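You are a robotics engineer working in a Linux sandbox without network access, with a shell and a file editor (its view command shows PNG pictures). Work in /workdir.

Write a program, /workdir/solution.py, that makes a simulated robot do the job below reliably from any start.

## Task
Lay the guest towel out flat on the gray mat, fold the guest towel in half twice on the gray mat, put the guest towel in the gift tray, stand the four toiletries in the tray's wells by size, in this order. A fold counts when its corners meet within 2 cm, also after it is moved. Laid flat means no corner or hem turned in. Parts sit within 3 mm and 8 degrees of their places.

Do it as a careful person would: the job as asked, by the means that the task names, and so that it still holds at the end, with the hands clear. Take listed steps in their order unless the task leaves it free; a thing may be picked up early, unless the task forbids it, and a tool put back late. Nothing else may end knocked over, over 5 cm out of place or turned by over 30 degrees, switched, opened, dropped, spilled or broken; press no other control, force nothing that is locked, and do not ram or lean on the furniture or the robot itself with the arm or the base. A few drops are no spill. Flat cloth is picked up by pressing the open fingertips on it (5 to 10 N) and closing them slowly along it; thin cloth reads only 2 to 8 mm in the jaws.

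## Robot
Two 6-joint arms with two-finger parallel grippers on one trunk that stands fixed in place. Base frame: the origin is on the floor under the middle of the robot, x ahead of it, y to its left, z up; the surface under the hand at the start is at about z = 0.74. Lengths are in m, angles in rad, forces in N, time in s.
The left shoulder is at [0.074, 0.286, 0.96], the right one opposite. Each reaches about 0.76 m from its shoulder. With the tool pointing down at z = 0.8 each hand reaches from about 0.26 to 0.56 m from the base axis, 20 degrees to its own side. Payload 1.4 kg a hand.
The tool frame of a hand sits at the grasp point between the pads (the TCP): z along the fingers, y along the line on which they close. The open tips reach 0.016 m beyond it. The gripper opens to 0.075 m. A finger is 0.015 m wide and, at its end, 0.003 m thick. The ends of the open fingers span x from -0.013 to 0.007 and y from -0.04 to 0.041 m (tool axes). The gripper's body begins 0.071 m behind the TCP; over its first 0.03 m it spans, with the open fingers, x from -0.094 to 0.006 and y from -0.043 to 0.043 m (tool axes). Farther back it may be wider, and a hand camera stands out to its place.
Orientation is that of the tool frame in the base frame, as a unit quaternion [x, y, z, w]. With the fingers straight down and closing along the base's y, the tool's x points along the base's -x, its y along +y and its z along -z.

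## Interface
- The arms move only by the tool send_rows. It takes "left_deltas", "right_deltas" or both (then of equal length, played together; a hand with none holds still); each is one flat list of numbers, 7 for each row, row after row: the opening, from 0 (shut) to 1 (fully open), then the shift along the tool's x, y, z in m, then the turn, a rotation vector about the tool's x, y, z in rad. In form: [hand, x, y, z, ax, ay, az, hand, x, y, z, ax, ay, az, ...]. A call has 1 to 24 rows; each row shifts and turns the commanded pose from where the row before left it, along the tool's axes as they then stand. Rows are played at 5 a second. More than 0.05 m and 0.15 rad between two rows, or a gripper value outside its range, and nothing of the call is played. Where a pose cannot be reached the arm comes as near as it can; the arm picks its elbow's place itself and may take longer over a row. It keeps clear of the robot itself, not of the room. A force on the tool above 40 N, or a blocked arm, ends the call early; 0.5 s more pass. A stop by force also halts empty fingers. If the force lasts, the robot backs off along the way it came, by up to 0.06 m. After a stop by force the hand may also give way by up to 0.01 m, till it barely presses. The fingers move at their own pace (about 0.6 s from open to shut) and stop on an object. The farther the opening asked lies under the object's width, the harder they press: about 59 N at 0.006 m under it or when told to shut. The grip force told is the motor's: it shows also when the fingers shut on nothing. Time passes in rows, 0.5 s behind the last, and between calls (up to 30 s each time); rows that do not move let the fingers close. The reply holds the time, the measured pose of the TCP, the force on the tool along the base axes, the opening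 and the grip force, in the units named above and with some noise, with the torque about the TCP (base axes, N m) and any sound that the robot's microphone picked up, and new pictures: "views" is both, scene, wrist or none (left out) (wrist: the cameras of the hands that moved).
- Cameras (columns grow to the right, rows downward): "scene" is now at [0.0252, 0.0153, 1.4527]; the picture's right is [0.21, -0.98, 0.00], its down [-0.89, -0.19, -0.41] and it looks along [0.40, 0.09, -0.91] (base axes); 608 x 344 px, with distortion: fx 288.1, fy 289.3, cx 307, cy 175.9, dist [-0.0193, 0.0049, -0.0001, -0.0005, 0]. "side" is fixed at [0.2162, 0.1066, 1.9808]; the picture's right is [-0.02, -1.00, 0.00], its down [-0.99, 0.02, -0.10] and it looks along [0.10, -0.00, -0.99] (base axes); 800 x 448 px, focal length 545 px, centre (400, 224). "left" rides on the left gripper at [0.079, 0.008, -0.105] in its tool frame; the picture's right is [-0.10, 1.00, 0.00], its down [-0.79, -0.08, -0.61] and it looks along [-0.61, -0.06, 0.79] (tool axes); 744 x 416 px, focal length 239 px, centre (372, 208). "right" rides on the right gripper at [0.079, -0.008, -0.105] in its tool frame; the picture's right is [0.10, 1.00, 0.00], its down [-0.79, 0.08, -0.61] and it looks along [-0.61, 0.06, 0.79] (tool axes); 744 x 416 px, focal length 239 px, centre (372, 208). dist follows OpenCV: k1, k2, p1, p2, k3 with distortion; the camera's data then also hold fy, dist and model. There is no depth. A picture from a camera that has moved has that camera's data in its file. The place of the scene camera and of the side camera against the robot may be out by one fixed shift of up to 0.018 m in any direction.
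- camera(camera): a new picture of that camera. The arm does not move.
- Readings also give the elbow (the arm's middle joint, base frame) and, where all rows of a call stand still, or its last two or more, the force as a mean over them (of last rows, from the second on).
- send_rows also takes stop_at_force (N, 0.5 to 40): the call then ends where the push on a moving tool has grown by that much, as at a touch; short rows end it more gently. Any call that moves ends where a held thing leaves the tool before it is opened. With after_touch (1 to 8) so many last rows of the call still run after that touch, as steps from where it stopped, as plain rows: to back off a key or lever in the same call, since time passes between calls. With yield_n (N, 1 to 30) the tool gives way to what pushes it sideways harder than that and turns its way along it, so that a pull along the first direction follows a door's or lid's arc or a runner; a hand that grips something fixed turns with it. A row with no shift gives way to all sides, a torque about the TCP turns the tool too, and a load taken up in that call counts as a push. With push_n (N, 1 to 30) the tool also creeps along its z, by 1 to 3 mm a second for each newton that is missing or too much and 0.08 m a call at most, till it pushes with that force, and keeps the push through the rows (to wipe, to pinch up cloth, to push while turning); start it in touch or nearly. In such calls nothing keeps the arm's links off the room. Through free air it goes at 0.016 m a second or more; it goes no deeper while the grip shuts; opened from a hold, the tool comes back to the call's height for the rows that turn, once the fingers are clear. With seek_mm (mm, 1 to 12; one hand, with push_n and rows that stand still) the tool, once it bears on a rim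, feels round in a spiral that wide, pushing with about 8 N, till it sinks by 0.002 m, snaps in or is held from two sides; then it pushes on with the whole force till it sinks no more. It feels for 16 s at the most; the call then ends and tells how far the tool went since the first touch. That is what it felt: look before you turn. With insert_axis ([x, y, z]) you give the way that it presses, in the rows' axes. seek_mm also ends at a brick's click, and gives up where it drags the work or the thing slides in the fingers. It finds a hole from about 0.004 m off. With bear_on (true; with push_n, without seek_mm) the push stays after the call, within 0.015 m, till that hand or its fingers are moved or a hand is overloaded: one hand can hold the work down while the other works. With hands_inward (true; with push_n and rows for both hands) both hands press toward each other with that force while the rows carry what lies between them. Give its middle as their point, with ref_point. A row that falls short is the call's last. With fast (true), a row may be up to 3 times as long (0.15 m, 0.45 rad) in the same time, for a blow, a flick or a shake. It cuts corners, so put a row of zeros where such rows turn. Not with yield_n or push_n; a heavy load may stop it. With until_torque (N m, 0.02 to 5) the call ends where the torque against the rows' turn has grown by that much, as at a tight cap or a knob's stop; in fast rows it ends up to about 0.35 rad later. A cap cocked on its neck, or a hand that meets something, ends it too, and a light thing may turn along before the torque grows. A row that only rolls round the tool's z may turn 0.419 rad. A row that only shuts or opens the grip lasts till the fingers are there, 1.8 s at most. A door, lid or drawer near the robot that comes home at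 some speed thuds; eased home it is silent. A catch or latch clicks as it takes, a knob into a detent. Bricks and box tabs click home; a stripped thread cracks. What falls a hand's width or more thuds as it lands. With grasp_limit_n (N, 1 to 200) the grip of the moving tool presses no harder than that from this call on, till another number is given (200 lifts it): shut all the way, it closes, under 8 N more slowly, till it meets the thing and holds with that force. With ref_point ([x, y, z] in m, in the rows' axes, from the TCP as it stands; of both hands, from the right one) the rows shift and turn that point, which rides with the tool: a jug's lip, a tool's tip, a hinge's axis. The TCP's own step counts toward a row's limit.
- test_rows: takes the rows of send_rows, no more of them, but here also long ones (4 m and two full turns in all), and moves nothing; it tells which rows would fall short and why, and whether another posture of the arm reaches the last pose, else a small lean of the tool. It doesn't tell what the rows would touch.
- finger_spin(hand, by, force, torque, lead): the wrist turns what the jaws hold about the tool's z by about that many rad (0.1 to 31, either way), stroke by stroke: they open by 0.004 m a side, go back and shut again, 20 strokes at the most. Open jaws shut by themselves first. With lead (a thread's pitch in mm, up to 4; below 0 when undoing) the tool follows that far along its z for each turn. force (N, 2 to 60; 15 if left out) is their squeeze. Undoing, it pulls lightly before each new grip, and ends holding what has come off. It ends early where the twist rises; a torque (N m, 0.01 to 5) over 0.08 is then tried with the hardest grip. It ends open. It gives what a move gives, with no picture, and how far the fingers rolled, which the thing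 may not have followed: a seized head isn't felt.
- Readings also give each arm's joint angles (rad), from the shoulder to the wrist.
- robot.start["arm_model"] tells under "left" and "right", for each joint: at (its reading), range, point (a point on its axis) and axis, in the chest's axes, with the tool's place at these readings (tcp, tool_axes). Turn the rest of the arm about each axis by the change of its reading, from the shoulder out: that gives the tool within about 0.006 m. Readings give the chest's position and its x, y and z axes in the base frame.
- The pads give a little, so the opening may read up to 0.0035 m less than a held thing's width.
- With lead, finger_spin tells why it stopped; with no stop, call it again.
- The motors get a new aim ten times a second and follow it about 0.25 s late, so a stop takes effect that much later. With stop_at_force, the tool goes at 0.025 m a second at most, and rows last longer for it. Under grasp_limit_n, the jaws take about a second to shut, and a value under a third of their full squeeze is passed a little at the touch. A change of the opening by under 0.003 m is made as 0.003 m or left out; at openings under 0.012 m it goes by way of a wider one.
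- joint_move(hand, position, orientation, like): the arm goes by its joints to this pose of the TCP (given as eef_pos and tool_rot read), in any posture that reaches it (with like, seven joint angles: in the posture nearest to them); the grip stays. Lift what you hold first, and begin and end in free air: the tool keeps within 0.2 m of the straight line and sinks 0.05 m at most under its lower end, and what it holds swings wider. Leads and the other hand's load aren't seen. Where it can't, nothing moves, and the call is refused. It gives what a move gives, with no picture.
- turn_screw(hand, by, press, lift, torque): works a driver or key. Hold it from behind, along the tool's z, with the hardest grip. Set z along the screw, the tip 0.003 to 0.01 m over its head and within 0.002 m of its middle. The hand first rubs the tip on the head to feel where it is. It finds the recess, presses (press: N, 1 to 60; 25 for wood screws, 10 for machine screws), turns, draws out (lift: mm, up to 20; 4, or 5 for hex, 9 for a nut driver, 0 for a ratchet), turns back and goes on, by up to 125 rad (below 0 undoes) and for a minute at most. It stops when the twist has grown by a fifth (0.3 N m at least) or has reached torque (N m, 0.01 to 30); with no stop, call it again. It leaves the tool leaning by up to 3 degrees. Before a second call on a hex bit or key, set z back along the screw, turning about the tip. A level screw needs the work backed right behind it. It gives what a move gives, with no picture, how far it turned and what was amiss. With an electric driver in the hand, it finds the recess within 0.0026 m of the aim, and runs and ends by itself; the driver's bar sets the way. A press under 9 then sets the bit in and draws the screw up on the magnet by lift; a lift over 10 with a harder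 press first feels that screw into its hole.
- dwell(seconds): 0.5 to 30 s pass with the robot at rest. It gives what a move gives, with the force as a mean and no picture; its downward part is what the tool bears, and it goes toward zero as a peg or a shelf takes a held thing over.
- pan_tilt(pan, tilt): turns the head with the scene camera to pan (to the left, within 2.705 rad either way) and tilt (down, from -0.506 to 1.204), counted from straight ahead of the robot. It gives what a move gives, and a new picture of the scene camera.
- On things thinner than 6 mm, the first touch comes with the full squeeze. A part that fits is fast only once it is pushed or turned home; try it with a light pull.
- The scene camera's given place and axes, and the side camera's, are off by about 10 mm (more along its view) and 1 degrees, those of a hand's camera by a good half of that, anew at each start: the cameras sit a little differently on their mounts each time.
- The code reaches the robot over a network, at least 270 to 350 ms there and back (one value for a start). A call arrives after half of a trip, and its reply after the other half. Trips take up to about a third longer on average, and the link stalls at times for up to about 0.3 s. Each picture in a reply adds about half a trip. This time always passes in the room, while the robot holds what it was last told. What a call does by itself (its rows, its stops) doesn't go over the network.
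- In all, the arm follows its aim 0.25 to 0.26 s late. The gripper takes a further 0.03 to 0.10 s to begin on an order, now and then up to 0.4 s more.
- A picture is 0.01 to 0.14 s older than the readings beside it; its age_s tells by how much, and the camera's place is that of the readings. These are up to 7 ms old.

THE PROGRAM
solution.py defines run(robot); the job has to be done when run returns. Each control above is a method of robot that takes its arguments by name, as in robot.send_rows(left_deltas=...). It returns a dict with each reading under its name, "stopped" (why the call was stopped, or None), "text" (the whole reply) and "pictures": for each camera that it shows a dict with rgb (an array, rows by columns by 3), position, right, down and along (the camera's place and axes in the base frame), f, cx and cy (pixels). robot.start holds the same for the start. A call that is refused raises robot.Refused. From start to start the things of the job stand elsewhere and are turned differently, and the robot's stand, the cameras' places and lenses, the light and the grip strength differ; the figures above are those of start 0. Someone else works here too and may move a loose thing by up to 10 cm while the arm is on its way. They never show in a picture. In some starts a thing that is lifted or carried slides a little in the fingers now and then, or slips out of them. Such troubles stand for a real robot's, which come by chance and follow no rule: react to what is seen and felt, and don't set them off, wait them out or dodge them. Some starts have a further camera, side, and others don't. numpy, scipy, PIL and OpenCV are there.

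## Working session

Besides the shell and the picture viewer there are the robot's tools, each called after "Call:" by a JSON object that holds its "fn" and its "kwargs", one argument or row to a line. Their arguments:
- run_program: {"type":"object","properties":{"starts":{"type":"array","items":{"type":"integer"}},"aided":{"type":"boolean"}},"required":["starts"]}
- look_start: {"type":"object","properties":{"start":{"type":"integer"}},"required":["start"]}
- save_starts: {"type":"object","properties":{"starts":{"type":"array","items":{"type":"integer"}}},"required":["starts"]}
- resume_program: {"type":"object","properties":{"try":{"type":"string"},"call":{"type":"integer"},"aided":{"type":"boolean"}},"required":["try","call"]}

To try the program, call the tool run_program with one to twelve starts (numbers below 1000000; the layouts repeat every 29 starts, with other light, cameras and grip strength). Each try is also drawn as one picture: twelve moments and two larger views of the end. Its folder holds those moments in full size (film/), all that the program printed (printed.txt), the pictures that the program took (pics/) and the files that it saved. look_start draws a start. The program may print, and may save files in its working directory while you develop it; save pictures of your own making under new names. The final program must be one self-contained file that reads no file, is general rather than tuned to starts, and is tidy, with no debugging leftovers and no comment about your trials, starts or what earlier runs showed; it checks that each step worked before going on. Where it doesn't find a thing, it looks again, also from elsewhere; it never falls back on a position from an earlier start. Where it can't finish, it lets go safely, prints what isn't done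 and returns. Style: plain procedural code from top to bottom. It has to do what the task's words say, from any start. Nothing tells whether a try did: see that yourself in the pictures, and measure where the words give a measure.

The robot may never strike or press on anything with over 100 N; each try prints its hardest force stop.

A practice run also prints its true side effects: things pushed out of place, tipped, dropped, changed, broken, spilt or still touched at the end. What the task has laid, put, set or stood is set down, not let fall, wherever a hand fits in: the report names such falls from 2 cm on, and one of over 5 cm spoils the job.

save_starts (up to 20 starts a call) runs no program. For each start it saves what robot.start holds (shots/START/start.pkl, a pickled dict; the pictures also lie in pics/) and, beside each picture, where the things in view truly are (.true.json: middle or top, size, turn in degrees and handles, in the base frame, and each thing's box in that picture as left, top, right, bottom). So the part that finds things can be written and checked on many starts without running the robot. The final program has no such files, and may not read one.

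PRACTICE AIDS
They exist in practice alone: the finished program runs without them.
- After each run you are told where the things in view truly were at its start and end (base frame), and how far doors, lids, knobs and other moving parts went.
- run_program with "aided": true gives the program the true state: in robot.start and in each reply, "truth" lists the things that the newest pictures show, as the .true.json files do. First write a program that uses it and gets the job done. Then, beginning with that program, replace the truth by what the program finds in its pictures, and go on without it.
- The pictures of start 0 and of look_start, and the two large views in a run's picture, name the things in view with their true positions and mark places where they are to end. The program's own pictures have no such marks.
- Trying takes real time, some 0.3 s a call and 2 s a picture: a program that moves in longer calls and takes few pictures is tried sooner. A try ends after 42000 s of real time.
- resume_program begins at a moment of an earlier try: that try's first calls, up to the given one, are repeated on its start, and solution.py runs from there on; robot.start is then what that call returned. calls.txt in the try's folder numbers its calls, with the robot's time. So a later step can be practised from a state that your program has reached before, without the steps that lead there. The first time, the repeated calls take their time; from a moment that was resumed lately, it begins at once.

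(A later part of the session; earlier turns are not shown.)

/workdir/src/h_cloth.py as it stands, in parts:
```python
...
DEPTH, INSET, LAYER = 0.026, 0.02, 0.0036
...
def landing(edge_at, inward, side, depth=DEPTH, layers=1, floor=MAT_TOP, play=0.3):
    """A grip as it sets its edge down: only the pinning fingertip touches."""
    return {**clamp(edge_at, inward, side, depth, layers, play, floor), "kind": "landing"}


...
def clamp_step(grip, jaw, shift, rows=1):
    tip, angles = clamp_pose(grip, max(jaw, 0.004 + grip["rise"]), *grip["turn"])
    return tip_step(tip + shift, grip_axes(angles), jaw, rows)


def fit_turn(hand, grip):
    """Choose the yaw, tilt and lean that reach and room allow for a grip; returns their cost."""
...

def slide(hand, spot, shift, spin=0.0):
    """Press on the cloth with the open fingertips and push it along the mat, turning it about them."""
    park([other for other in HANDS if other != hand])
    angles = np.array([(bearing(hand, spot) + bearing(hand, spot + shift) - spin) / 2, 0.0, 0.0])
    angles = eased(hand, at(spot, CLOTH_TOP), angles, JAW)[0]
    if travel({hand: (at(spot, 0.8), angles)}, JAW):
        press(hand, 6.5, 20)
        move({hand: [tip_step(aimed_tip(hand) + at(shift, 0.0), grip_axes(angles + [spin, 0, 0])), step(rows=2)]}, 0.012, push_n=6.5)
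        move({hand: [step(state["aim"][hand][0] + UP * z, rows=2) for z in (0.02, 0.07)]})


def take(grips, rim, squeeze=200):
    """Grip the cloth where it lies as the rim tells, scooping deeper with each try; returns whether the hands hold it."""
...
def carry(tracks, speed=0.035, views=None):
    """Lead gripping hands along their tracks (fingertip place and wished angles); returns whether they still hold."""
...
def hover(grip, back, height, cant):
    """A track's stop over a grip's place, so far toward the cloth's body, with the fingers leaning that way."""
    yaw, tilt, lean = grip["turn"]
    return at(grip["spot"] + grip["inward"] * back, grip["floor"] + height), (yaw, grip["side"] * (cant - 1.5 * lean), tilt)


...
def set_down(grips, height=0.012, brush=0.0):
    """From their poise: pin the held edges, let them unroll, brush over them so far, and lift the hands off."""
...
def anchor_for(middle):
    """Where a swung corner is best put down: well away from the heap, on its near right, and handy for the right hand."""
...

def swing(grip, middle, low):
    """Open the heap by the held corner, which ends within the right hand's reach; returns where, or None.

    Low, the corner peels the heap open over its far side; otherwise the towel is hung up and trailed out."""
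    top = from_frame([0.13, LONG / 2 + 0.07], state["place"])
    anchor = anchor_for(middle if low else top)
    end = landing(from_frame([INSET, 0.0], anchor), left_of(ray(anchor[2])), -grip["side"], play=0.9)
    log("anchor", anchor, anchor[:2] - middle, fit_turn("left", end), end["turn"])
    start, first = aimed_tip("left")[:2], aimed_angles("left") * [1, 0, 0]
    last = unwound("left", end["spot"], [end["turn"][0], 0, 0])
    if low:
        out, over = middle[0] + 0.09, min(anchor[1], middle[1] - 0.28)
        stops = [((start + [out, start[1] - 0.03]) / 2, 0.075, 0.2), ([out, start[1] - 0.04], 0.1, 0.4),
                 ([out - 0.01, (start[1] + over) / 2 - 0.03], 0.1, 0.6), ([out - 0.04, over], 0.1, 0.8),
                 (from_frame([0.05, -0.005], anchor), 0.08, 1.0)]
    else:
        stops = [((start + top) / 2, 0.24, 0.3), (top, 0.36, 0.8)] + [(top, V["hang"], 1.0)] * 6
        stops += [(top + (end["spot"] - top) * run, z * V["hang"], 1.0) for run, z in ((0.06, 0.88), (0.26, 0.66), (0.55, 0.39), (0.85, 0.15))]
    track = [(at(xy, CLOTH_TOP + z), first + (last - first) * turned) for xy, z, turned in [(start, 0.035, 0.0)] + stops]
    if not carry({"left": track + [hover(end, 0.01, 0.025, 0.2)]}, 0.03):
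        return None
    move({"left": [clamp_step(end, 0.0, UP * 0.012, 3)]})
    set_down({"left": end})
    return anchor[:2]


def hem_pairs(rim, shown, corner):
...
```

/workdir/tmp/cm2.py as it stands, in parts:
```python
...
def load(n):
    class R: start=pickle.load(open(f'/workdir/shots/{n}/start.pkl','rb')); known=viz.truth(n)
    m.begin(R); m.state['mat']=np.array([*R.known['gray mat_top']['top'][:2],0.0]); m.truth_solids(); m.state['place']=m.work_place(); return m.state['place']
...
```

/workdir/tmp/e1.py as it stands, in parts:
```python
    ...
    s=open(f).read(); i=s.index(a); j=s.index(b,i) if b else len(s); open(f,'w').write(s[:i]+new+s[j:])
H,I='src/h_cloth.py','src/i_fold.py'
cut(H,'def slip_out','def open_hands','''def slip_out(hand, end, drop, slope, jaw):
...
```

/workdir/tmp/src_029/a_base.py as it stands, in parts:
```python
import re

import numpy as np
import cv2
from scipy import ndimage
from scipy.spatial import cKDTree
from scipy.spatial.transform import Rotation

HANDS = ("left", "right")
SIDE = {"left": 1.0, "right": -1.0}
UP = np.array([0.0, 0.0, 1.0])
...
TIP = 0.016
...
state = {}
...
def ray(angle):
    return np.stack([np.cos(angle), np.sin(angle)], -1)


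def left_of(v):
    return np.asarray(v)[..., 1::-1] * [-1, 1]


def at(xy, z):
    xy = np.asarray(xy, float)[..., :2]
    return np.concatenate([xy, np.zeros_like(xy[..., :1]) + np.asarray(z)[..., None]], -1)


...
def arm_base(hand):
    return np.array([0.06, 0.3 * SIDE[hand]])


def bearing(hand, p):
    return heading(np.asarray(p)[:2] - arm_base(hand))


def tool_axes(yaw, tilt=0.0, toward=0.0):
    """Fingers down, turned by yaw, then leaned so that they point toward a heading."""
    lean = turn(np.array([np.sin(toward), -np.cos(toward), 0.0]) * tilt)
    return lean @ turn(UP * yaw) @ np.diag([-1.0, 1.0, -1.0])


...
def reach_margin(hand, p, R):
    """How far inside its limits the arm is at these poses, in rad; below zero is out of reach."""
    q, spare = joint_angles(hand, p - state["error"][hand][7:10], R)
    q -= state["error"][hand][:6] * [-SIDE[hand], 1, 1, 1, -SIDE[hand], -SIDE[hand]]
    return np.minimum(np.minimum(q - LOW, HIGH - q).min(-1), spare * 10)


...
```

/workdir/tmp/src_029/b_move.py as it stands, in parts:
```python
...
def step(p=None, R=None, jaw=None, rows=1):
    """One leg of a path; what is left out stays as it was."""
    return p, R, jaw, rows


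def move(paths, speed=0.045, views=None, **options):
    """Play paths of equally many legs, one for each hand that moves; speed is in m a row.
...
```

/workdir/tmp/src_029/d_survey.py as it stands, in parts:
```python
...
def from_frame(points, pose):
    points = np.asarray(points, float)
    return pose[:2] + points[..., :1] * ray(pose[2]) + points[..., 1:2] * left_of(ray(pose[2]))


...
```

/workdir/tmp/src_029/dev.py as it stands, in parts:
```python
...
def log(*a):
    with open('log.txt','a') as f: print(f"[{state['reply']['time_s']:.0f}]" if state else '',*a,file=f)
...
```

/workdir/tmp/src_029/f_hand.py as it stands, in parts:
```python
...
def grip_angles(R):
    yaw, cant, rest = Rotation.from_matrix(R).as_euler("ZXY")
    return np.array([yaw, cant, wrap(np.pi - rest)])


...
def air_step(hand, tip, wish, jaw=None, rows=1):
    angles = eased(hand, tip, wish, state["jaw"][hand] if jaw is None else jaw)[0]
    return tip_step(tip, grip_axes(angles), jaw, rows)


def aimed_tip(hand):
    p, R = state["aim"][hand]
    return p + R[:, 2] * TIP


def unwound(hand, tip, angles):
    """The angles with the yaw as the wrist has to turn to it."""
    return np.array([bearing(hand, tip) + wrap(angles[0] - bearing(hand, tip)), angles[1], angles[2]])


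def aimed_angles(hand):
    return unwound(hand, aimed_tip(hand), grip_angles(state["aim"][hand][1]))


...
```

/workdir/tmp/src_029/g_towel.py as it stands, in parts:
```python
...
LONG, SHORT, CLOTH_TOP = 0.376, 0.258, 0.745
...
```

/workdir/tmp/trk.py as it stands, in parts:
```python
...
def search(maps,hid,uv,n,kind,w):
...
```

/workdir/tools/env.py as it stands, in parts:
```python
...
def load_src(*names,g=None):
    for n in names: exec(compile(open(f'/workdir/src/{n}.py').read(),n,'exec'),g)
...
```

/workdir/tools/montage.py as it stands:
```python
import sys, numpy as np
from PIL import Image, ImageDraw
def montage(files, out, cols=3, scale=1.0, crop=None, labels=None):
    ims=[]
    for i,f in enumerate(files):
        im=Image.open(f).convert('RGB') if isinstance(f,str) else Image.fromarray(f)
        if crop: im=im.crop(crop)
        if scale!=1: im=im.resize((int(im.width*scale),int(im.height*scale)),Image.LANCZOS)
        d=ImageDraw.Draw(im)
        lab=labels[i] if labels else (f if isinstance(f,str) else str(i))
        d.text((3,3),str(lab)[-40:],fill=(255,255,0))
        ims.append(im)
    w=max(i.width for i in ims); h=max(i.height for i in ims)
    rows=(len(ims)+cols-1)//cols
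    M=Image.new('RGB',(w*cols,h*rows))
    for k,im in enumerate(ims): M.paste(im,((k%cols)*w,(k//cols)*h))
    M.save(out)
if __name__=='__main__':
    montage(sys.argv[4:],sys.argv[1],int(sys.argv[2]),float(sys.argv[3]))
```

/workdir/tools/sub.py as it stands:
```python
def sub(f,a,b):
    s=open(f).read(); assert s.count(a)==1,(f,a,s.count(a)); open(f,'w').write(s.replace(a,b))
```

```bash
cd /workdir && cat > tmp/t2.py <<'E'
import sys,pickle,re,glob
sys.path.insert(0,'/workdir/tools')
from env import *
g=globals(); load_src('a_base','b_move','c_see','d_survey','e_tray','f_hand','g_towel','h_cloth','i_fold',g=g)
L=pickle.load(open('/workdir/tmp/looks.pkl','rb')); state.update(L[-1]['st'])
for r in (0.28,0.34,0.4,0.46,0.52):
    print(r,end=': ')
    for z in (0.1,0.15,0.2,0.25,0.3,0.35,0.4,0.46):
        tip=at(arm_base('left')+ray(0.6)*r,0.745+z)
        ok=[ph for ph in np.arange(0,1.7,0.05) if reach_margin('left',tip-tool_axes(1.3,ph,0.6)[:,2]*TIP,tool_axes(1.3,ph,0.6))>0.09]
        print('z%.2f %.2f-%.2f'%(z,min(ok),max(ok)) if ok else 'z%.2f none'%z,end='  ')
    print()
E
python tmp/t2.py
```

```text
0.28: z0.10 0.00-0.90  z0.15 0.00-1.05  z0.20 0.00-1.25  z0.25 0.00-1.40  z0.30 0.20-1.60  z0.35 0.40-1.65  z0.40 0.60-1.65  z0.46 0.80-1.65  
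0.34: z0.10 0.00-1.10  z0.15 0.00-1.20  z0.20 0.00-1.35  z0.25 0.05-1.50  z0.30 0.25-1.65  z0.35 0.40-1.65  z0.40 0.55-1.65  z0.46 0.75-1.65  
0.4: z0.10 0.00-1.30  z0.15 0.00-1.40  z0.20 0.05-1.50  z0.25 0.15-1.65  z0.30 0.30-1.65  z0.35 0.45-1.65  z0.40 0.60-1.65  z0.46 0.80-1.65  
0.46: z0.10 0.00-1.35  z0.15 0.05-1.45  z0.20 0.15-1.55  z0.25 0.30-1.65  z0.30 0.40-1.65  z0.35 0.55-1.65  z0.40 0.75-1.65  z0.46 0.95-1.65  
0.52: z0.10 0.20-1.45  z0.15 0.30-1.50  z0.20 0.35-1.60  z0.25 0.50-1.65  z0.30 0.60-1.65  z0.35 0.75-1.65  z0.40 0.85-1.65  z0.46 1.05-1.65  
```

```bash
cd /workdir && python - <<'E'
import sys; sys.path.insert(0,'tools')
from sub import sub
sub('src/h_cloth.py','''    track = [(at(xy, CLOTH_TOP + z), first + (last - first) * turned) for xy, z, turned in [(start, 0.035, 0.0)] + stops]
''','''    track = [(at(xy, CLOTH_TOP + z), grip_angles(tool_axes((first + (last - first) * turned)[0], 3.2 * max(z - 0.11, 0), bearing("left", xy))))
             for xy, z, turned in [(start, 0.035, 0.0)] + stops]
''')
sub('src/h_cloth.py','stops = [((start + top) / 2, 0.24, 0.3), (top, 0.36, 0.8)]','stops = [(start + (top - start) * run, z, run) for run, z in ((0.2, 0.14), (0.5, 0.26), (0.8, 0.37))]\n        stops += [] ')
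sub('src/h_cloth.py','stops += []  + [(top','stops += [(top')
E
tools/build.sh a_base b_move c_see d_survey e_tray f_hand g_towel h_cloth i_fold j_things k_wells l_main dev x16 && PAT='ERROR|Error|line|REDO' timeout 570 python tools/fake.py 2440 2471 2514 2546 2578 2608 2611 2719 2>&1 | cut -c1-120 | tail -40
```

```text
2389 solution.py
  call 150 left margin -0.645 room 0.218 [0.372 0.562 1.162] [-1.1  0.6  0.6  1.7  0.4  0.2]
  call 152 left margin -0.604 room 0.195 [0.366 0.495 1.07 ] [-0.3  0.5  0.9  1.8  1.9 -1.1]
  call 153 left margin -0.181 room 0.032 [0.314 0.203 0.78 ] [ 0.6  0.4  2.2  0.7  1.7 -1.7]
2440 ok sim 418 calls 155 real 7
[370] REDO hang
2471 ok sim 416 calls 157 real 8
[389] REDO reverse
  call 121 left margin -0.003 room -0.003 [0.534 0.007 0.761] [0.4 1.5 0.3 1.3 1.4 1.8]
  call 122 left margin -0.086 room 0.007 [0.534 0.007 0.83 ] [0.4 1.4 0.2 1.5 1.4 1.8]
2514 ok sim 329 calls 126 real 17
  call 151 left margin -0.546 room 0.23 [0.372 0.538 1.165] [-1.1  0.4  1.   1.4  0.4  0.4]
  call 153 left margin -0.635 room 0.194 [0.365 0.467 1.072] [-0.3  0.5  0.9  1.8  1.8 -1.1]
  call 154 left margin -0.189 room 0.033 [0.314 0.174 0.78 ] [ 0.6  0.5  2.1  0.7  1.6 -1.8]
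2546 ok sim 421 calls 156 real 7
[372] REDO hang
2578 ok sim 418 calls 157 real 7
[391] REDO reverse
2608 ok sim 329 calls 126 real 20
  call 156 left margin -0.893 room 0.233 [0.378 0.592 1.158] [-1.1  0.9  0.2  1.9  0.4 -0. ]
  call 157 left margin -0.479 room 0.221 [0.37  0.598 1.148] [-1.1  0.8  0.2  2.   0.9  1.1]
  call 158 left margin -0.817 room 0.208 [0.376 0.537 1.094] [-0.3  0.4  1.2  1.3  2.6 -0.5]
2611 ok sim 440 calls 162 real 8
[389] REDO hang
  call 161 left margin -0.6 room 0.23 [0.372 0.505 1.165] [-1.   0.3  1.1  1.4  0.4  0.3]
  call 162 left margin -0.596 room 0.221 [0.369 0.499 1.145] [-0.9  0.7  0.2  2.1  1.1  0.9]
  call 163 left margin -0.606 room 0.205 [0.37  0.444 1.089] [ 0.   0.2  1.5  1.3  2.5 -0.7]
2719 ok sim 456 calls 166 real 8
[406] REDO hang
```

```bash
cd /workdir && python - <<'E'
import sys,re; sys.path.insert(0,'tools')
open('tools/rd.py','w').write('''import re
def repdef(path,name,new):
    s=open(path).read(); m=re.search(r'^def '+name+r'\\(.*?(?=^\\n\\n(?:def |# -)|\\Z)',s,re.S|re.M); assert m,name
    open(path,'w').write(s[:m.start()]+new.strip('\\n')+'\\n'*bool(new.strip())+s[m.end():] if new.strip() else s[:m.start()]+s[m.end():].lstrip('\\n'))
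''')
from rd import repdef
repdef('src/h_cloth.py','swing','''
def swing(grip, middle, low):
    """Open the heap by the held corner, which ends within the right hand's reach; returns where, or None.

    Low, the corner peels the heap open over its far side; otherwise the towel is hung up and trailed out."""
    top = from_frame([0.13, LONG / 2 + 0.07], state["place"])
    anchor = anchor_for(middle if low else top)
    end = landing(from_frame([INSET, 0.0], anchor), left_of(ray(anchor[2])), -grip["side"] if low else 1, play=0.9)
    log("anchor", anchor, anchor[:2] - middle, fit_turn("left", end), end["turn"])
    start, first, last = aimed_tip("left")[:2], aimed_angles("left")[0], unwound("left", end["spot"], end["turn"])[0]
    if low:
        out, over = middle[0] + 0.09, min(anchor[1], middle[1] - 0.28)
        stops = [((start + [out, start[1] - 0.03]) / 2, 0.075), ([out, start[1] - 0.04], 0.1), ([out - 0.01, (start[1] + over) / 2 - 0.03], 0.1),
                 ([out - 0.04, over], 0.1), (from_frame([0.05, -0.005], anchor), 0.08)]
        yaws = np.linspace(first, last, 6)
    else:
        stops = [(start + (top - start) * run, z) for run, z in ((0.2, 0.14), (0.5, 0.26), (0.8, 0.37))] + [(top, V["hang"])] * 6
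        stops += [(top + (end["spot"] - top) * run, z * V["hang"]) for run, z in ((0.06, 0.88), (0.26, 0.66), (0.55, 0.39), (0.85, 0.15))]
        yaws = [first, (first + bearing("left", start)) / 2] + [bearing("left", xy) for xy, _ in stops[1:-1]] + [last]
    track = [(at(xy, CLOTH_TOP + z), (yaw, 0.0, 3.2 * max(z - 0.11, 0))) for (xy, z), yaw in zip([(start, 0.035)] + stops, yaws)]
    if not carry({"left": track + [hover(end, 0.01, 0.025, 0.2)]}, 0.03):
        return None
    move({"left": [clamp_step(end, 0.0, UP * 0.012, 3)]})
    set_down({"left": end})
    return anchor[:2]
''')
E
tools/build.sh a_base b_move c_see d_survey e_tray f_hand g_towel h_cloth i_fold j_things k_wells l_main dev x16 && PAT='ERROR|Error|line|REDO|\] op' timeout 570 python tools/fake.py 2440 2514 2546 2608 2611 2719 2>&1 | cut -c1-120 | tail -50
```

```text
2387 solution.py
2440 ok sim 404 calls 153 real 7
[187] op False 0.0450985000883851
[231] op False 0.14178321649386333
[274] op True 0.28016145845341406
[320] op False 0.39795807477499834
[370] REDO hang
  call 121 left margin -0.003 room -0.003 [0.534 0.007 0.761] [0.4 1.5 0.3 1.3 1.4 1.8]
  call 122 left margin -0.086 room 0.007 [0.534 0.007 0.83 ] [0.4 1.4 0.2 1.5 1.4 1.8]
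2514 ok sim 329 calls 126 real 18
[190] op False 0.05555022292326921
[234] op False 0.08489149614229091
[277] op True 1.3474308688436911
[325] op False inf
2546 ok sim 406 calls 154 real 7
[188] op False 0.10541333062045424
[232] op False 0.02410080062673412
[276] op True 0.9019163895875758
[322] op False 0.23139629164640327
[372] REDO hang
2608 ok sim 329 calls 126 real 21
[189] op False 0.1545043008715905
[233] op False 0.02115748051971327
[277] op True 0.710525608452669
[325] op False 22.271307199608774
2611 ok sim 423 calls 159 real 7
[205] op False 0.036238340436719786
[249] op False 0.029901884269224556
[293] op True 0.5607653042764574
[339] op False 0.09588908282709055
[389] REDO hang
2719 ok sim 440 calls 164 real 8
[194] op False 0.07040370545604145
[239] op False 0.08821748176059369
[282] op True 27.426057050937747
[282] op slide [ 0.3449  0.1702 -2.0394]
[298] op True 1.4784060706624396
[344] op False 1.3196679339280624
[406] REDO hang
```

```bash
cd /workdir && python - <<'E'
import sys; sys.path.insert(0,'tools')
from sub import sub
sub('src/h_cloth.py','''        move({hand: [step(state["aim"][hand][0] + UP * z, rows=2) for z in (0.02, 0.07)]})


def take''','''        lift_off(hand)


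def take''')
sub('src/h_cloth.py','''def slide(hand''','''def lift_off(hand):
    move({hand: [step(state["aim"][hand][0] + UP * 0.02, rows=2), air_step(hand, aimed_tip(hand) + UP * 0.07, aimed_angles(hand), rows=2)]})


def slide(hand''')
sub('src/i_fold.py','''    move({hand: [step(state["aim"][hand][0] + UP * z, rows=2) for z in (0.02, 0.07)]})
''','''    lift_off(hand)
''')
E
tools/build.sh a_base b_move c_see d_survey e_tray f_hand g_towel h_cloth i_fold j_things k_wells l_main dev x16 && PAT='ERROR|Error|line' timeout 570 python tools/fake.py 2471 2514 | tail; mkdir -p tmp/src_030 && cp src/*.py tmp/src_030/
```

```text
2391 solution.py
2471 ok sim 416 calls 157 real 8
  call 121 left margin -0.003 room -0.003 [0.534 0.007 0.761] [0.4 1.5 0.3 1.3 1.4 1.8]
  call 122 left margin -0.017 room 0.007 [0.533 0.008 0.83 ] [0.4 1.2 0.6 1.2 1.4 1.8]
2514 ok sim 329 calls 126 real 18
```

Call:
{"fn": "run_program", "kwargs": {
  "starts": [2440,2471,2514,2546,2578,2608,2611,2651,2681,2719,2750,2764],
  "aided": true
}}

```text
start 2440: the program ran to its end; ended at 1008 s after 385 calls; force stops 1, the hardest at 49 N; side effects: none; picture: runs/030_start2440/film.png
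truly, at the start (base frame, m): guest towel middle [0.393, 0.432, 0.761], its own corners [[0.353, 0.538, 0.743], [0.325, 0.381, 0.743], [0.294, 0.329, 0.743], [0.407, 0.526, 0.787]], 31% lying open; gray mat top [0.371, 0.24, 0.74], turned -90.0 degrees; gift tray top [0.389, -0.006, 0.755], turned 2.0 degrees; gift tray middle [0.425, -0.005, 0.762], turned 2.0 degrees; hand cream pot middle [0.328, -0.175, 0.774], turned -95.0 degrees; rose oil vial middle [0.232, -0.191, 0.785], turned -138.0 degrees; bath salts tube middle [0.233, 0.038, 0.779], turned -90.0 degrees; balm stick middle [0.233, -0.11, 0.783], turned -90.0 degrees; black prep board middle [0.361, -0.06, 0.745], turned -90.0 degrees
truly, at the end (base frame, m): guest towel middle [0.355, 0.339, 0.745], its own corners [[0.432, 0.138, 0.743], [0.261, 0.167, 0.763], [0.248, 0.529, 0.747], [0.498, 0.507, 0.743]], 91% lying open; gray mat top [0.371, 0.24, 0.74], turned -90.0 degrees; gift tray top [0.389, -0.006, 0.755], turned 2.0 degrees; gift tray middle [0.425, -0.005, 0.762], turned 2.0 degrees; hand cream pot middle [0.328, -0.175, 0.774], turned -95.0 degrees; rose oil vial middle [0.232, -0.191, 0.785], turned -138.0 degrees; bath salts tube middle [0.233, 0.038, 0.779], turned -90.0 degrees; balm stick middle [0.233, -0.11, 0.783], turned -90.0 degrees

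start 2471: the program ran to its end; ended at 1063 s after 419 calls; force stops 5, the hardest at 50 N; side effects: none; picture: runs/030_start2471/film.png
truly, at the start (base frame, m): guest towel middle [0.493, 0.432, 0.761], its own corners [[0.453, 0.538, 0.743], [0.425, 0.381, 0.743], [0.394, 0.329, 0.743], [0.507, 0.526, 0.787]], 31% lying open; gray mat top [0.471, 0.24, 0.74], turned -90.0 degrees; gift tray top [0.501, -0.024, 0.755], turned -90.0 degrees; gift tray middle [0.501, -0.06, 0.762], turned -90.0 degrees; hand cream pot middle [0.333, -0.042, 0.774], turned -90.0 degrees; rose oil vial middle [0.327, -0.19, 0.785], turned 85.0 degrees; bath salts tube middle [0.333, 0.038, 0.779], turned -90.0 degrees; balm stick middle [0.333, -0.11, 0.783], turned -90.0 degrees; black prep board middle [0.461, -0.06, 0.745], turned -90.0 degrees
truly, at the end (base frame, m): guest towel middle [0.408, 0.325, 0.75], its own corners [[0.274, 0.502, 0.743], [0.524, 0.512, 0.743], [0.538, 0.151, 0.77], [0.295, 0.13, 0.748]], 96% lying open; gray mat top [0.471, 0.24, 0.74], turned -90.0 degrees; gift tray top [0.558, 0.258, 0.751], turned -110.0 degrees; gift tray middle [0.546, 0.225, 0.758], turned -110.0 degrees; hand cream pot middle [0.333, -0.04, 0.774], turned -90.0 degrees; rose oil vial middle [0.327, -0.188, 0.785], turned 85.0 degrees; bath salts tube middle [0.333, 0.04, 0.779], turned -90.0 degrees; balm stick middle [0.333, -0.108, 0.783], turned -90.0 degrees

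start 2514: the program ran to its end; ended at 816 s after 354 calls; force stops 0; side effects: none; picture: runs/030_start2514/film.png
truly, at the start (base frame, m): guest towel middle [0.493, 0.432, 0.761], its own corners [[0.453, 0.538, 0.743], [0.425, 0.381, 0.743], [0.394, 0.329, 0.743], [0.507, 0.526, 0.787]], 31% lying open; gray mat top [0.471, 0.24, 0.74], turned -90.0 degrees; gift tray top [0.501, -0.024, 0.755], turned -90.0 degrees; gift tray middle [0.501, -0.06, 0.762], turned -90.0 degrees; hand cream pot middle [0.333, -0.042, 0.774], turned -90.0 degrees; rose oil vial middle [0.332, -0.244, 0.754], turned -1.0 degrees; bath salts tube middle [0.333, 0.038, 0.779], turned -90.0 degrees; balm stick middle [0.333, -0.11, 0.783], turned -90.0 degrees; black prep board middle [0.461, -0.06, 0.745], turned -90.0 degrees
truly, at the end (base frame, m): guest towel middle [0.444, -0.007, 0.78], its own corners [[0.37, 0.0, 0.775], [0.395, -0.077, 0.758], [0.405, -0.07, 0.758], [0.434, -0.047, 0.758]], 20% lying open; gray mat top [0.471, 0.24, 0.74], turned -90.0 degrees; gift tray top [0.501, -0.024, 0.755], turned -90.0 degrees; gift tray middle [0.501, -0.06, 0.762], turned -90.0 degrees; hand cream pot middle [0.333, -0.042, 0.774], turned -90.0 degrees; rose oil vial middle [0.332, -0.244, 0.754], turned -1.0 degrees; bath salts tube middle [0.333, 0.038, 0.779], turned -90.0 degrees; balm stick middle [0.333, -0.11, 0.783], turned -90.0 degrees

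start 2546: the program ran to its end; ended at 974 s after 376 calls; force stops 1, the hardest at 46 N; side effects: none; picture: runs/030_start2546/film.png
truly, at the start (base frame, m): guest towel middle [0.393, 0.432, 0.761], its own corners [[0.353, 0.538, 0.743], [0.325, 0.381, 0.743], [0.294, 0.329, 0.743], [0.407, 0.526, 0.787]], 31% lying open; gray mat top [0.371, 0.24, 0.74], turned -90.0 degrees; gift tray top [0.401, -0.024, 0.755], turned -90.0 degrees; gift tray middle [0.401, -0.06, 0.762], turned -90.0 degrees; hand cream pot middle [0.233, -0.042, 0.774], turned -90.0 degrees; rose oil vial middle [0.233, -0.168, 0.785], turned -90.0 degrees; bath salts tube middle [0.233, 0.038, 0.779], turned -90.0 degrees; balm stick middle [0.247, -0.125, 0.783], turned -118.0 degrees; black prep board middle [0.361, -0.06, 0.745], turned -90.0 degrees
truly, at the end (base frame, m): guest towel middle [0.396, 0.365, 0.759], its own corners [[0.392, 0.327, 0.743], [0.364, 0.314, 0.743], [0.498, 0.419, 0.756], [0.455, 0.408, 0.743]], 27% lying open; gray mat top [0.371, 0.24, 0.74], turned -90.0 degrees; gift tray top [0.401, -0.024, 0.755], turned -90.0 degrees; gift tray middle [0.401, -0.06, 0.762], turned -90.0 degrees; hand cream pot middle [0.233, -0.042, 0.774], turned -90.0 degrees; rose oil vial middle [0.233, -0.168, 0.785], turned -90.0 degrees; bath salts tube middle [0.233, 0.038, 0.779], turned -90.0 degrees; balm stick middle [0.247, -0.125, 0.783], turned -118.0 degrees

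start 2578: the program ran to its end; ended at 1014 s after 391 calls; force stops 0; side effects: none; picture: runs/030_start2578/film.png
truly, at the start (base frame, m): guest towel middle [0.443, 0.432, 0.761], its own corners [[0.403, 0.538, 0.743], [0.375, 0.381, 0.743], [0.344, 0.329, 0.743], [0.457, 0.526, 0.787]], 31% lying open; gray mat top [0.421, 0.24, 0.74], turned -90.0 degrees; gift tray top [0.451, -0.024, 0.755], turned -90.0 degrees; gift tray middle [0.451, -0.06, 0.762], turned -90.0 degrees; hand cream pot middle [0.283, -0.042, 0.774], turned -90.0 degrees; rose oil vial middle [0.283, -0.168, 0.785], turned -90.0 degrees; bath salts tube middle [0.299, 0.071, 0.779], turned 93.0 degrees; balm stick middle [0.283, -0.11, 0.783], turned -90.0 degrees; black prep board middle [0.411, -0.06, 0.745], turned -90.0 degrees
truly, at the end (base frame, m): guest towel middle [0.331, 0.311, 0.755], its own corners [[0.368, 0.254, 0.757], [0.365, 0.249, 0.743], [0.392, 0.208, 0.747], [0.374, 0.195, 0.743]], 29% lying open; gray mat top [0.421, 0.24, 0.74], turned -90.0 degrees; gift tray top [0.451, -0.024, 0.755], turned -90.0 degrees; gift tray middle [0.451, -0.06, 0.762], turned -90.0 degrees; hand cream pot middle [0.283, -0.042, 0.774], turned -90.0 degrees; rose oil vial middle [0.283, -0.168, 0.785], turned -90.0 degrees; bath salts tube middle [0.27, 0.106, 0.759], turned 46.0 degrees; balm stick middle [0.283, -0.11, 0.783], turned -90.0 degrees; black prep board middle [0.411, -0.06, 0.745], turned -90.0 degrees

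start 2608: the program ran to its end; ended at 1054 s after 395 calls; force stops 0; side effects: none; picture: runs/030_start2608/film.png
truly, at the start (base frame, m): guest towel middle [0.443, 0.482, 0.761], its own corners [[0.403, 0.588, 0.743], [0.375, 0.431, 0.743], [0.344, 0.379, 0.743], [0.457, 0.576, 0.787]], 31% lying open; gray mat top [0.421, 0.29, 0.74], turned -90.0 degrees; gift tray top [0.451, 0.026, 0.755], turned -90.0 degrees; gift tray middle [0.451, -0.01, 0.762], turned -90.0 degrees; hand cream pot middle [0.283, 0.008, 0.774], turned -90.0 degrees; rose oil vial middle [0.283, -0.118, 0.785], turned -90.0 degrees; bath salts tube middle [0.283, 0.088, 0.779], turned -90.0 degrees; balm stick middle [0.299, -0.075, 0.783], turned -122.0 degrees; black prep board middle [0.411, -0.01, 0.745], turned -90.0 degrees
truly, at the end (base frame, m): guest towel middle [0.319, 0.349, 0.747], its own corners [[0.349, 0.534, 0.743], [0.384, 0.542, 0.743], [0.411, 0.174, 0.743], [0.368, 0.163, 0.743]], 58% lying open; gray mat top [0.421, 0.29, 0.74], turned -90.0 degrees; gift tray top [0.451, 0.026, 0.755], turned -90.0 degrees; gift tray middle [0.451, -0.01, 0.762], turned -90.0 degrees; hand cream pot middle [0.283, 0.008, 0.774], turned -90.0 degrees; rose oil vial middle [0.283, -0.118, 0.785], turned -90.0 degrees; bath salts tube middle [0.283, 0.088, 0.779], turned -90.0 degrees; balm stick middle [0.299, -0.075, 0.783], turned -122.0 degrees

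start 2611: the program ran to its end; ended at 1070 s after 414 calls; force stops 0; side effects: none; picture: runs/030_start2611/film.png
truly, at the start (base frame, m): guest towel middle [0.393, 0.382, 0.761], its own corners [[0.353, 0.488, 0.743], [0.325, 0.331, 0.743], [0.294, 0.279, 0.743], [0.407, 0.476, 0.787]], 31% lying open; gray mat top [0.371, 0.19, 0.74], turned -90.0 degrees; gift tray top [0.401, 0.048, 0.755], turned -90.0 degrees; gift tray middle [0.401, 0.012, 0.762], turned -90.0 degrees; hand cream pot middle [0.331, -0.257, 0.771], turned 178.0 degrees; rose oil vial middle [0.25, -0.209, 0.785], turned -108.0 degrees; bath salts tube middle [0.233, -0.012, 0.779], turned -90.0 degrees; balm stick middle [0.233, -0.16, 0.783], turned -90.0 degrees; black prep board middle [0.361, -0.11, 0.745], turned -90.0 degrees
truly, at the end (base frame, m): guest towel middle [0.364, 0.301, 0.753], its own corners [[0.435, 0.226, 0.759], [0.436, 0.211, 0.755], [0.43, 0.217, 0.747], [0.415, 0.213, 0.744]], 28% lying open; gray mat top [0.371, 0.19, 0.74], turned -90.0 degrees; gift tray top [0.435, 0.046, 0.755], turned -101.0 degrees; gift tray middle [0.428, 0.011, 0.762], turned -101.0 degrees; hand cream pot middle [0.331, -0.258, 0.771], turned 178.0 degrees; rose oil vial middle [0.25, -0.209, 0.785], turned -108.0 degrees; bath salts tube middle [0.233, -0.012, 0.779], turned -90.0 degrees; balm stick middle [0.233, -0.16, 0.783], turned -90.0 degrees

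start 2651: the program ran to its end; ended at 649 s after 289 calls; force stops 0; side effects: none; picture: runs/030_start2651/film.png
truly, at the start (base frame, m): guest towel middle [0.343, 0.382, 0.761], its own corners [[0.303, 0.488, 0.743], [0.275, 0.331, 0.743], [0.244, 0.279, 0.743], [0.357, 0.476, 0.787]], 31% lying open; gray mat top [0.321, 0.19, 0.74], turned -90.0 degrees; gift tray top [0.396, 0.04, 0.755], turned -83.0 degrees; gift tray middle [0.401, 0.004, 0.762], turned -83.0 degrees; hand cream pot middle [0.21, -0.056, 0.774], turned -90.0 degrees; rose oil vial middle [0.211, -0.182, 0.785], turned -90.0 degrees; bath salts tube middle [0.21, 0.024, 0.779], turned -90.0 degrees; balm stick middle [0.29, -0.203, 0.783], turned -176.0 degrees; black prep board middle [0.339, -0.074, 0.745], turned -90.0 degrees
truly, at the end (base frame, m): guest towel middle [0.426, 0.043, 0.773], its own corners [[0.433, 0.081, 0.758], [0.365, -0.007, 0.758], [0.343, -0.011, 0.76], [0.345, -0.007, 0.783]], 23% lying open; gray mat top [0.321, 0.19, 0.74], turned -90.0 degrees; gift tray top [0.397, 0.039, 0.755], turned -83.0 degrees; gift tray middle [0.401, 0.004, 0.762], turned -83.0 degrees; hand cream pot middle [0.211, -0.056, 0.774], turned -90.0 degrees; rose oil vial middle [0.211, -0.182, 0.785], turned -90.0 degrees; bath salts tube middle [0.21, 0.024, 0.779], turned -90.0 degrees; balm stick middle [0.29, -0.203, 0.783], turned -176.0 degrees

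start 2681: the program ran to its end; ended at 1046 s after 401 calls; force stops 0; side effects: none; picture: runs/030_start2681/film.png
truly, at the start (base frame, m): guest towel middle [0.393, 0.432, 0.761], its own corners [[0.353, 0.538, 0.743], [0.325, 0.381, 0.743], [0.294, 0.329, 0.743], [0.407, 0.526, 0.787]], 31% lying open; gray mat top [0.371, 0.24, 0.74], turned -90.0 degrees; gift tray top [0.401, -0.024, 0.755], turned -90.0 degrees; gift tray middle [0.401, -0.06, 0.762], turned -90.0 degrees; hand cream pot middle [0.233, -0.042, 0.774], turned -90.0 degrees; rose oil vial middle [0.241, -0.23, 0.754], turned -1.0 degrees; bath salts tube middle [0.233, 0.038, 0.779], turned -90.0 degrees; balm stick middle [0.243, -0.102, 0.783], turned 125.0 degrees; black prep board middle [0.361, -0.06, 0.745], turned -90.0 degrees
truly, at the end (base frame, m): guest towel middle [0.376, 0.323, 0.743], its own corners [[0.5, 0.138, 0.744], [0.251, 0.137, 0.743], [0.249, 0.503, 0.743], [0.501, 0.511, 0.745]], 100% lying open; gray mat top [0.371, 0.24, 0.74], turned -90.0 degrees; gift tray top [0.395, -0.046, 0.755], turned -88.0 degrees; gift tray middle [0.396, -0.082, 0.762], turned -88.0 degrees; hand cream pot middle [0.233, -0.042, 0.774], turned -90.0 degrees; rose oil vial middle [0.241, -0.23, 0.754], turned -1.0 degrees; bath salts tube middle [0.233, 0.038, 0.779], turned -90.0 degrees; balm stick middle [0.243, -0.102, 0.783], turned 125.0 degrees

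start 2719: the program ran to its end; ended at 1040 s after 408 calls; force stops 1, the hardest at 46 N; side effects: none; picture: runs/030_start2719/film.png
truly, at the start (base frame, m): guest towel middle [0.443, 0.332, 0.761], its own corners [[0.403, 0.438, 0.743], [0.375, 0.281, 0.743], [0.344, 0.229, 0.743], [0.457, 0.426, 0.787]], 31% lying open; gray mat top [0.421, 0.14, 0.74], turned -90.0 degrees; gift tray top [0.531, -0.049, 0.755], turned -90.0 degrees; gift tray middle [0.531, -0.085, 0.762], turned -90.0 degrees; hand cream pot middle [0.29, -0.138, 0.774], turned -89.0 degrees; rose oil vial middle [0.292, -0.264, 0.785], turned -89.0 degrees; bath salts tube middle [0.292, -0.035, 0.779], turned 78.0 degrees; balm stick middle [0.291, -0.206, 0.783], turned -89.0 degrees; black prep board middle [0.418, -0.154, 0.745], turned -89.0 degrees
truly, at the end (base frame, m): guest towel middle [0.378, 0.33, 0.751], its own corners [[0.32, 0.484, 0.743], [0.449, 0.383, 0.743], [0.311, 0.38, 0.743], [0.306, 0.137, 0.76]], 45% lying open; gray mat top [0.421, 0.14, 0.74], turned -90.0 degrees; gift tray top [0.531, -0.049, 0.755], turned -90.0 degrees; gift tray middle [0.531, -0.085, 0.762], turned -90.0 degrees; hand cream pot middle [0.29, -0.138, 0.774], turned -89.0 degrees; rose oil vial middle [0.292, -0.264, 0.785], turned -89.0 degrees; bath salts tube middle [0.292, -0.035, 0.779], turned 78.0 degrees; balm stick middle [0.291, -0.206, 0.783], turned -89.0 degrees; black prep board middle [0.418, -0.154, 0.745], turned -89.0 degrees

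start 2750: the program ran to its end; ended at 1033 s after 390 calls; force stops 0; side effects: none; picture: runs/030_start2750/film.png
truly, at the start (base frame, m): guest towel middle [0.443, 0.532, 0.761], its own corners [[0.403, 0.638, 0.743], [0.375, 0.481, 0.743], [0.344, 0.429, 0.743], [0.457, 0.626, 0.787]], 31% lying open; gray mat top [0.421, 0.34, 0.74], turned -90.0 degrees; gift tray top [0.446, 0.088, 0.755], turned -90.0 degrees; gift tray middle [0.447, 0.052, 0.762], turned -90.0 degrees; hand cream pot middle [0.278, 0.07, 0.774], turned -90.0 degrees; rose oil vial middle [0.279, -0.056, 0.785], turned -90.0 degrees; bath salts tube middle [0.278, 0.15, 0.779], turned -90.0 degrees; balm stick middle [0.296, -0.015, 0.783], turned 105.0 degrees; black prep board middle [0.407, 0.052, 0.745], turned -90.0 degrees
truly, at the end (base frame, m): guest towel middle [0.298, 0.465, 0.75], its own corners [[0.406, 0.539, 0.761], [0.283, 0.575, 0.743], [0.43, 0.352, 0.743], [0.189, 0.286, 0.763]], 52% lying open; gray mat top [0.421, 0.34, 0.74], turned -90.0 degrees; gift tray top [0.446, 0.088, 0.755], turned -90.0 degrees; gift tray middle [0.447, 0.052, 0.762], turned -90.0 degrees; hand cream pot middle [0.278, 0.07, 0.774], turned -90.0 degrees; rose oil vial middle [0.279, -0.056, 0.785], turned -90.0 degrees; bath salts tube middle [0.278, 0.15, 0.779], turned -90.0 degrees; balm stick middle [0.296, -0.015, 0.783], turned 105.0 degrees

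start 2764: the program ran to its end; ended at 1001 s after 384 calls; force stops 0; side effects: none; picture: runs/030_start2764/film.png
truly, at the start (base frame, m): guest towel middle [0.393, 0.382, 0.761], its own corners [[0.353, 0.488, 0.743], [0.325, 0.331, 0.743], [0.294, 0.279, 0.743], [0.407, 0.476, 0.787]], 31% lying open; gray mat top [0.371, 0.19, 0.74], turned -90.0 degrees; gift tray top [0.401, -0.074, 0.755], turned -90.0 degrees; gift tray middle [0.401, -0.11, 0.762], turned -90.0 degrees; hand cream pot middle [0.233, -0.092, 0.774], turned -90.0 degrees; rose oil vial middle [0.233, -0.218, 0.785], turned -90.0 degrees; bath salts tube middle [0.233, -0.012, 0.779], turned -90.0 degrees; balm stick middle [0.249, -0.165, 0.783], turned -114.0 degrees; black prep board middle [0.361, -0.11, 0.745], turned -90.0 degrees
truly, at the end (base frame, m): guest towel middle [0.384, 0.303, 0.754], its own corners [[0.348, 0.464, 0.743], [0.487, 0.465, 0.743], [0.282, 0.244, 0.747], [0.301, 0.225, 0.756]], 44% lying open; gray mat top [0.371, 0.19, 0.74], turned -90.0 degrees; gift tray top [0.401, -0.074, 0.755], turned -90.0 degrees; gift tray middle [0.401, -0.11, 0.762], turned -90.0 degrees; hand cream pot middle [0.233, -0.092, 0.774], turned -90.0 degrees; rose oil vial middle [0.233, -0.218, 0.785], turned -90.0 degrees; bath salts tube middle [0.233, -0.012, 0.779], turned -90.0 degrees; balm stick middle [0.249, -0.165, 0.783], turned -114.0 degrees; black prep board middle [0.361, -0.11, 0.745], turned -90.0 degrees
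```

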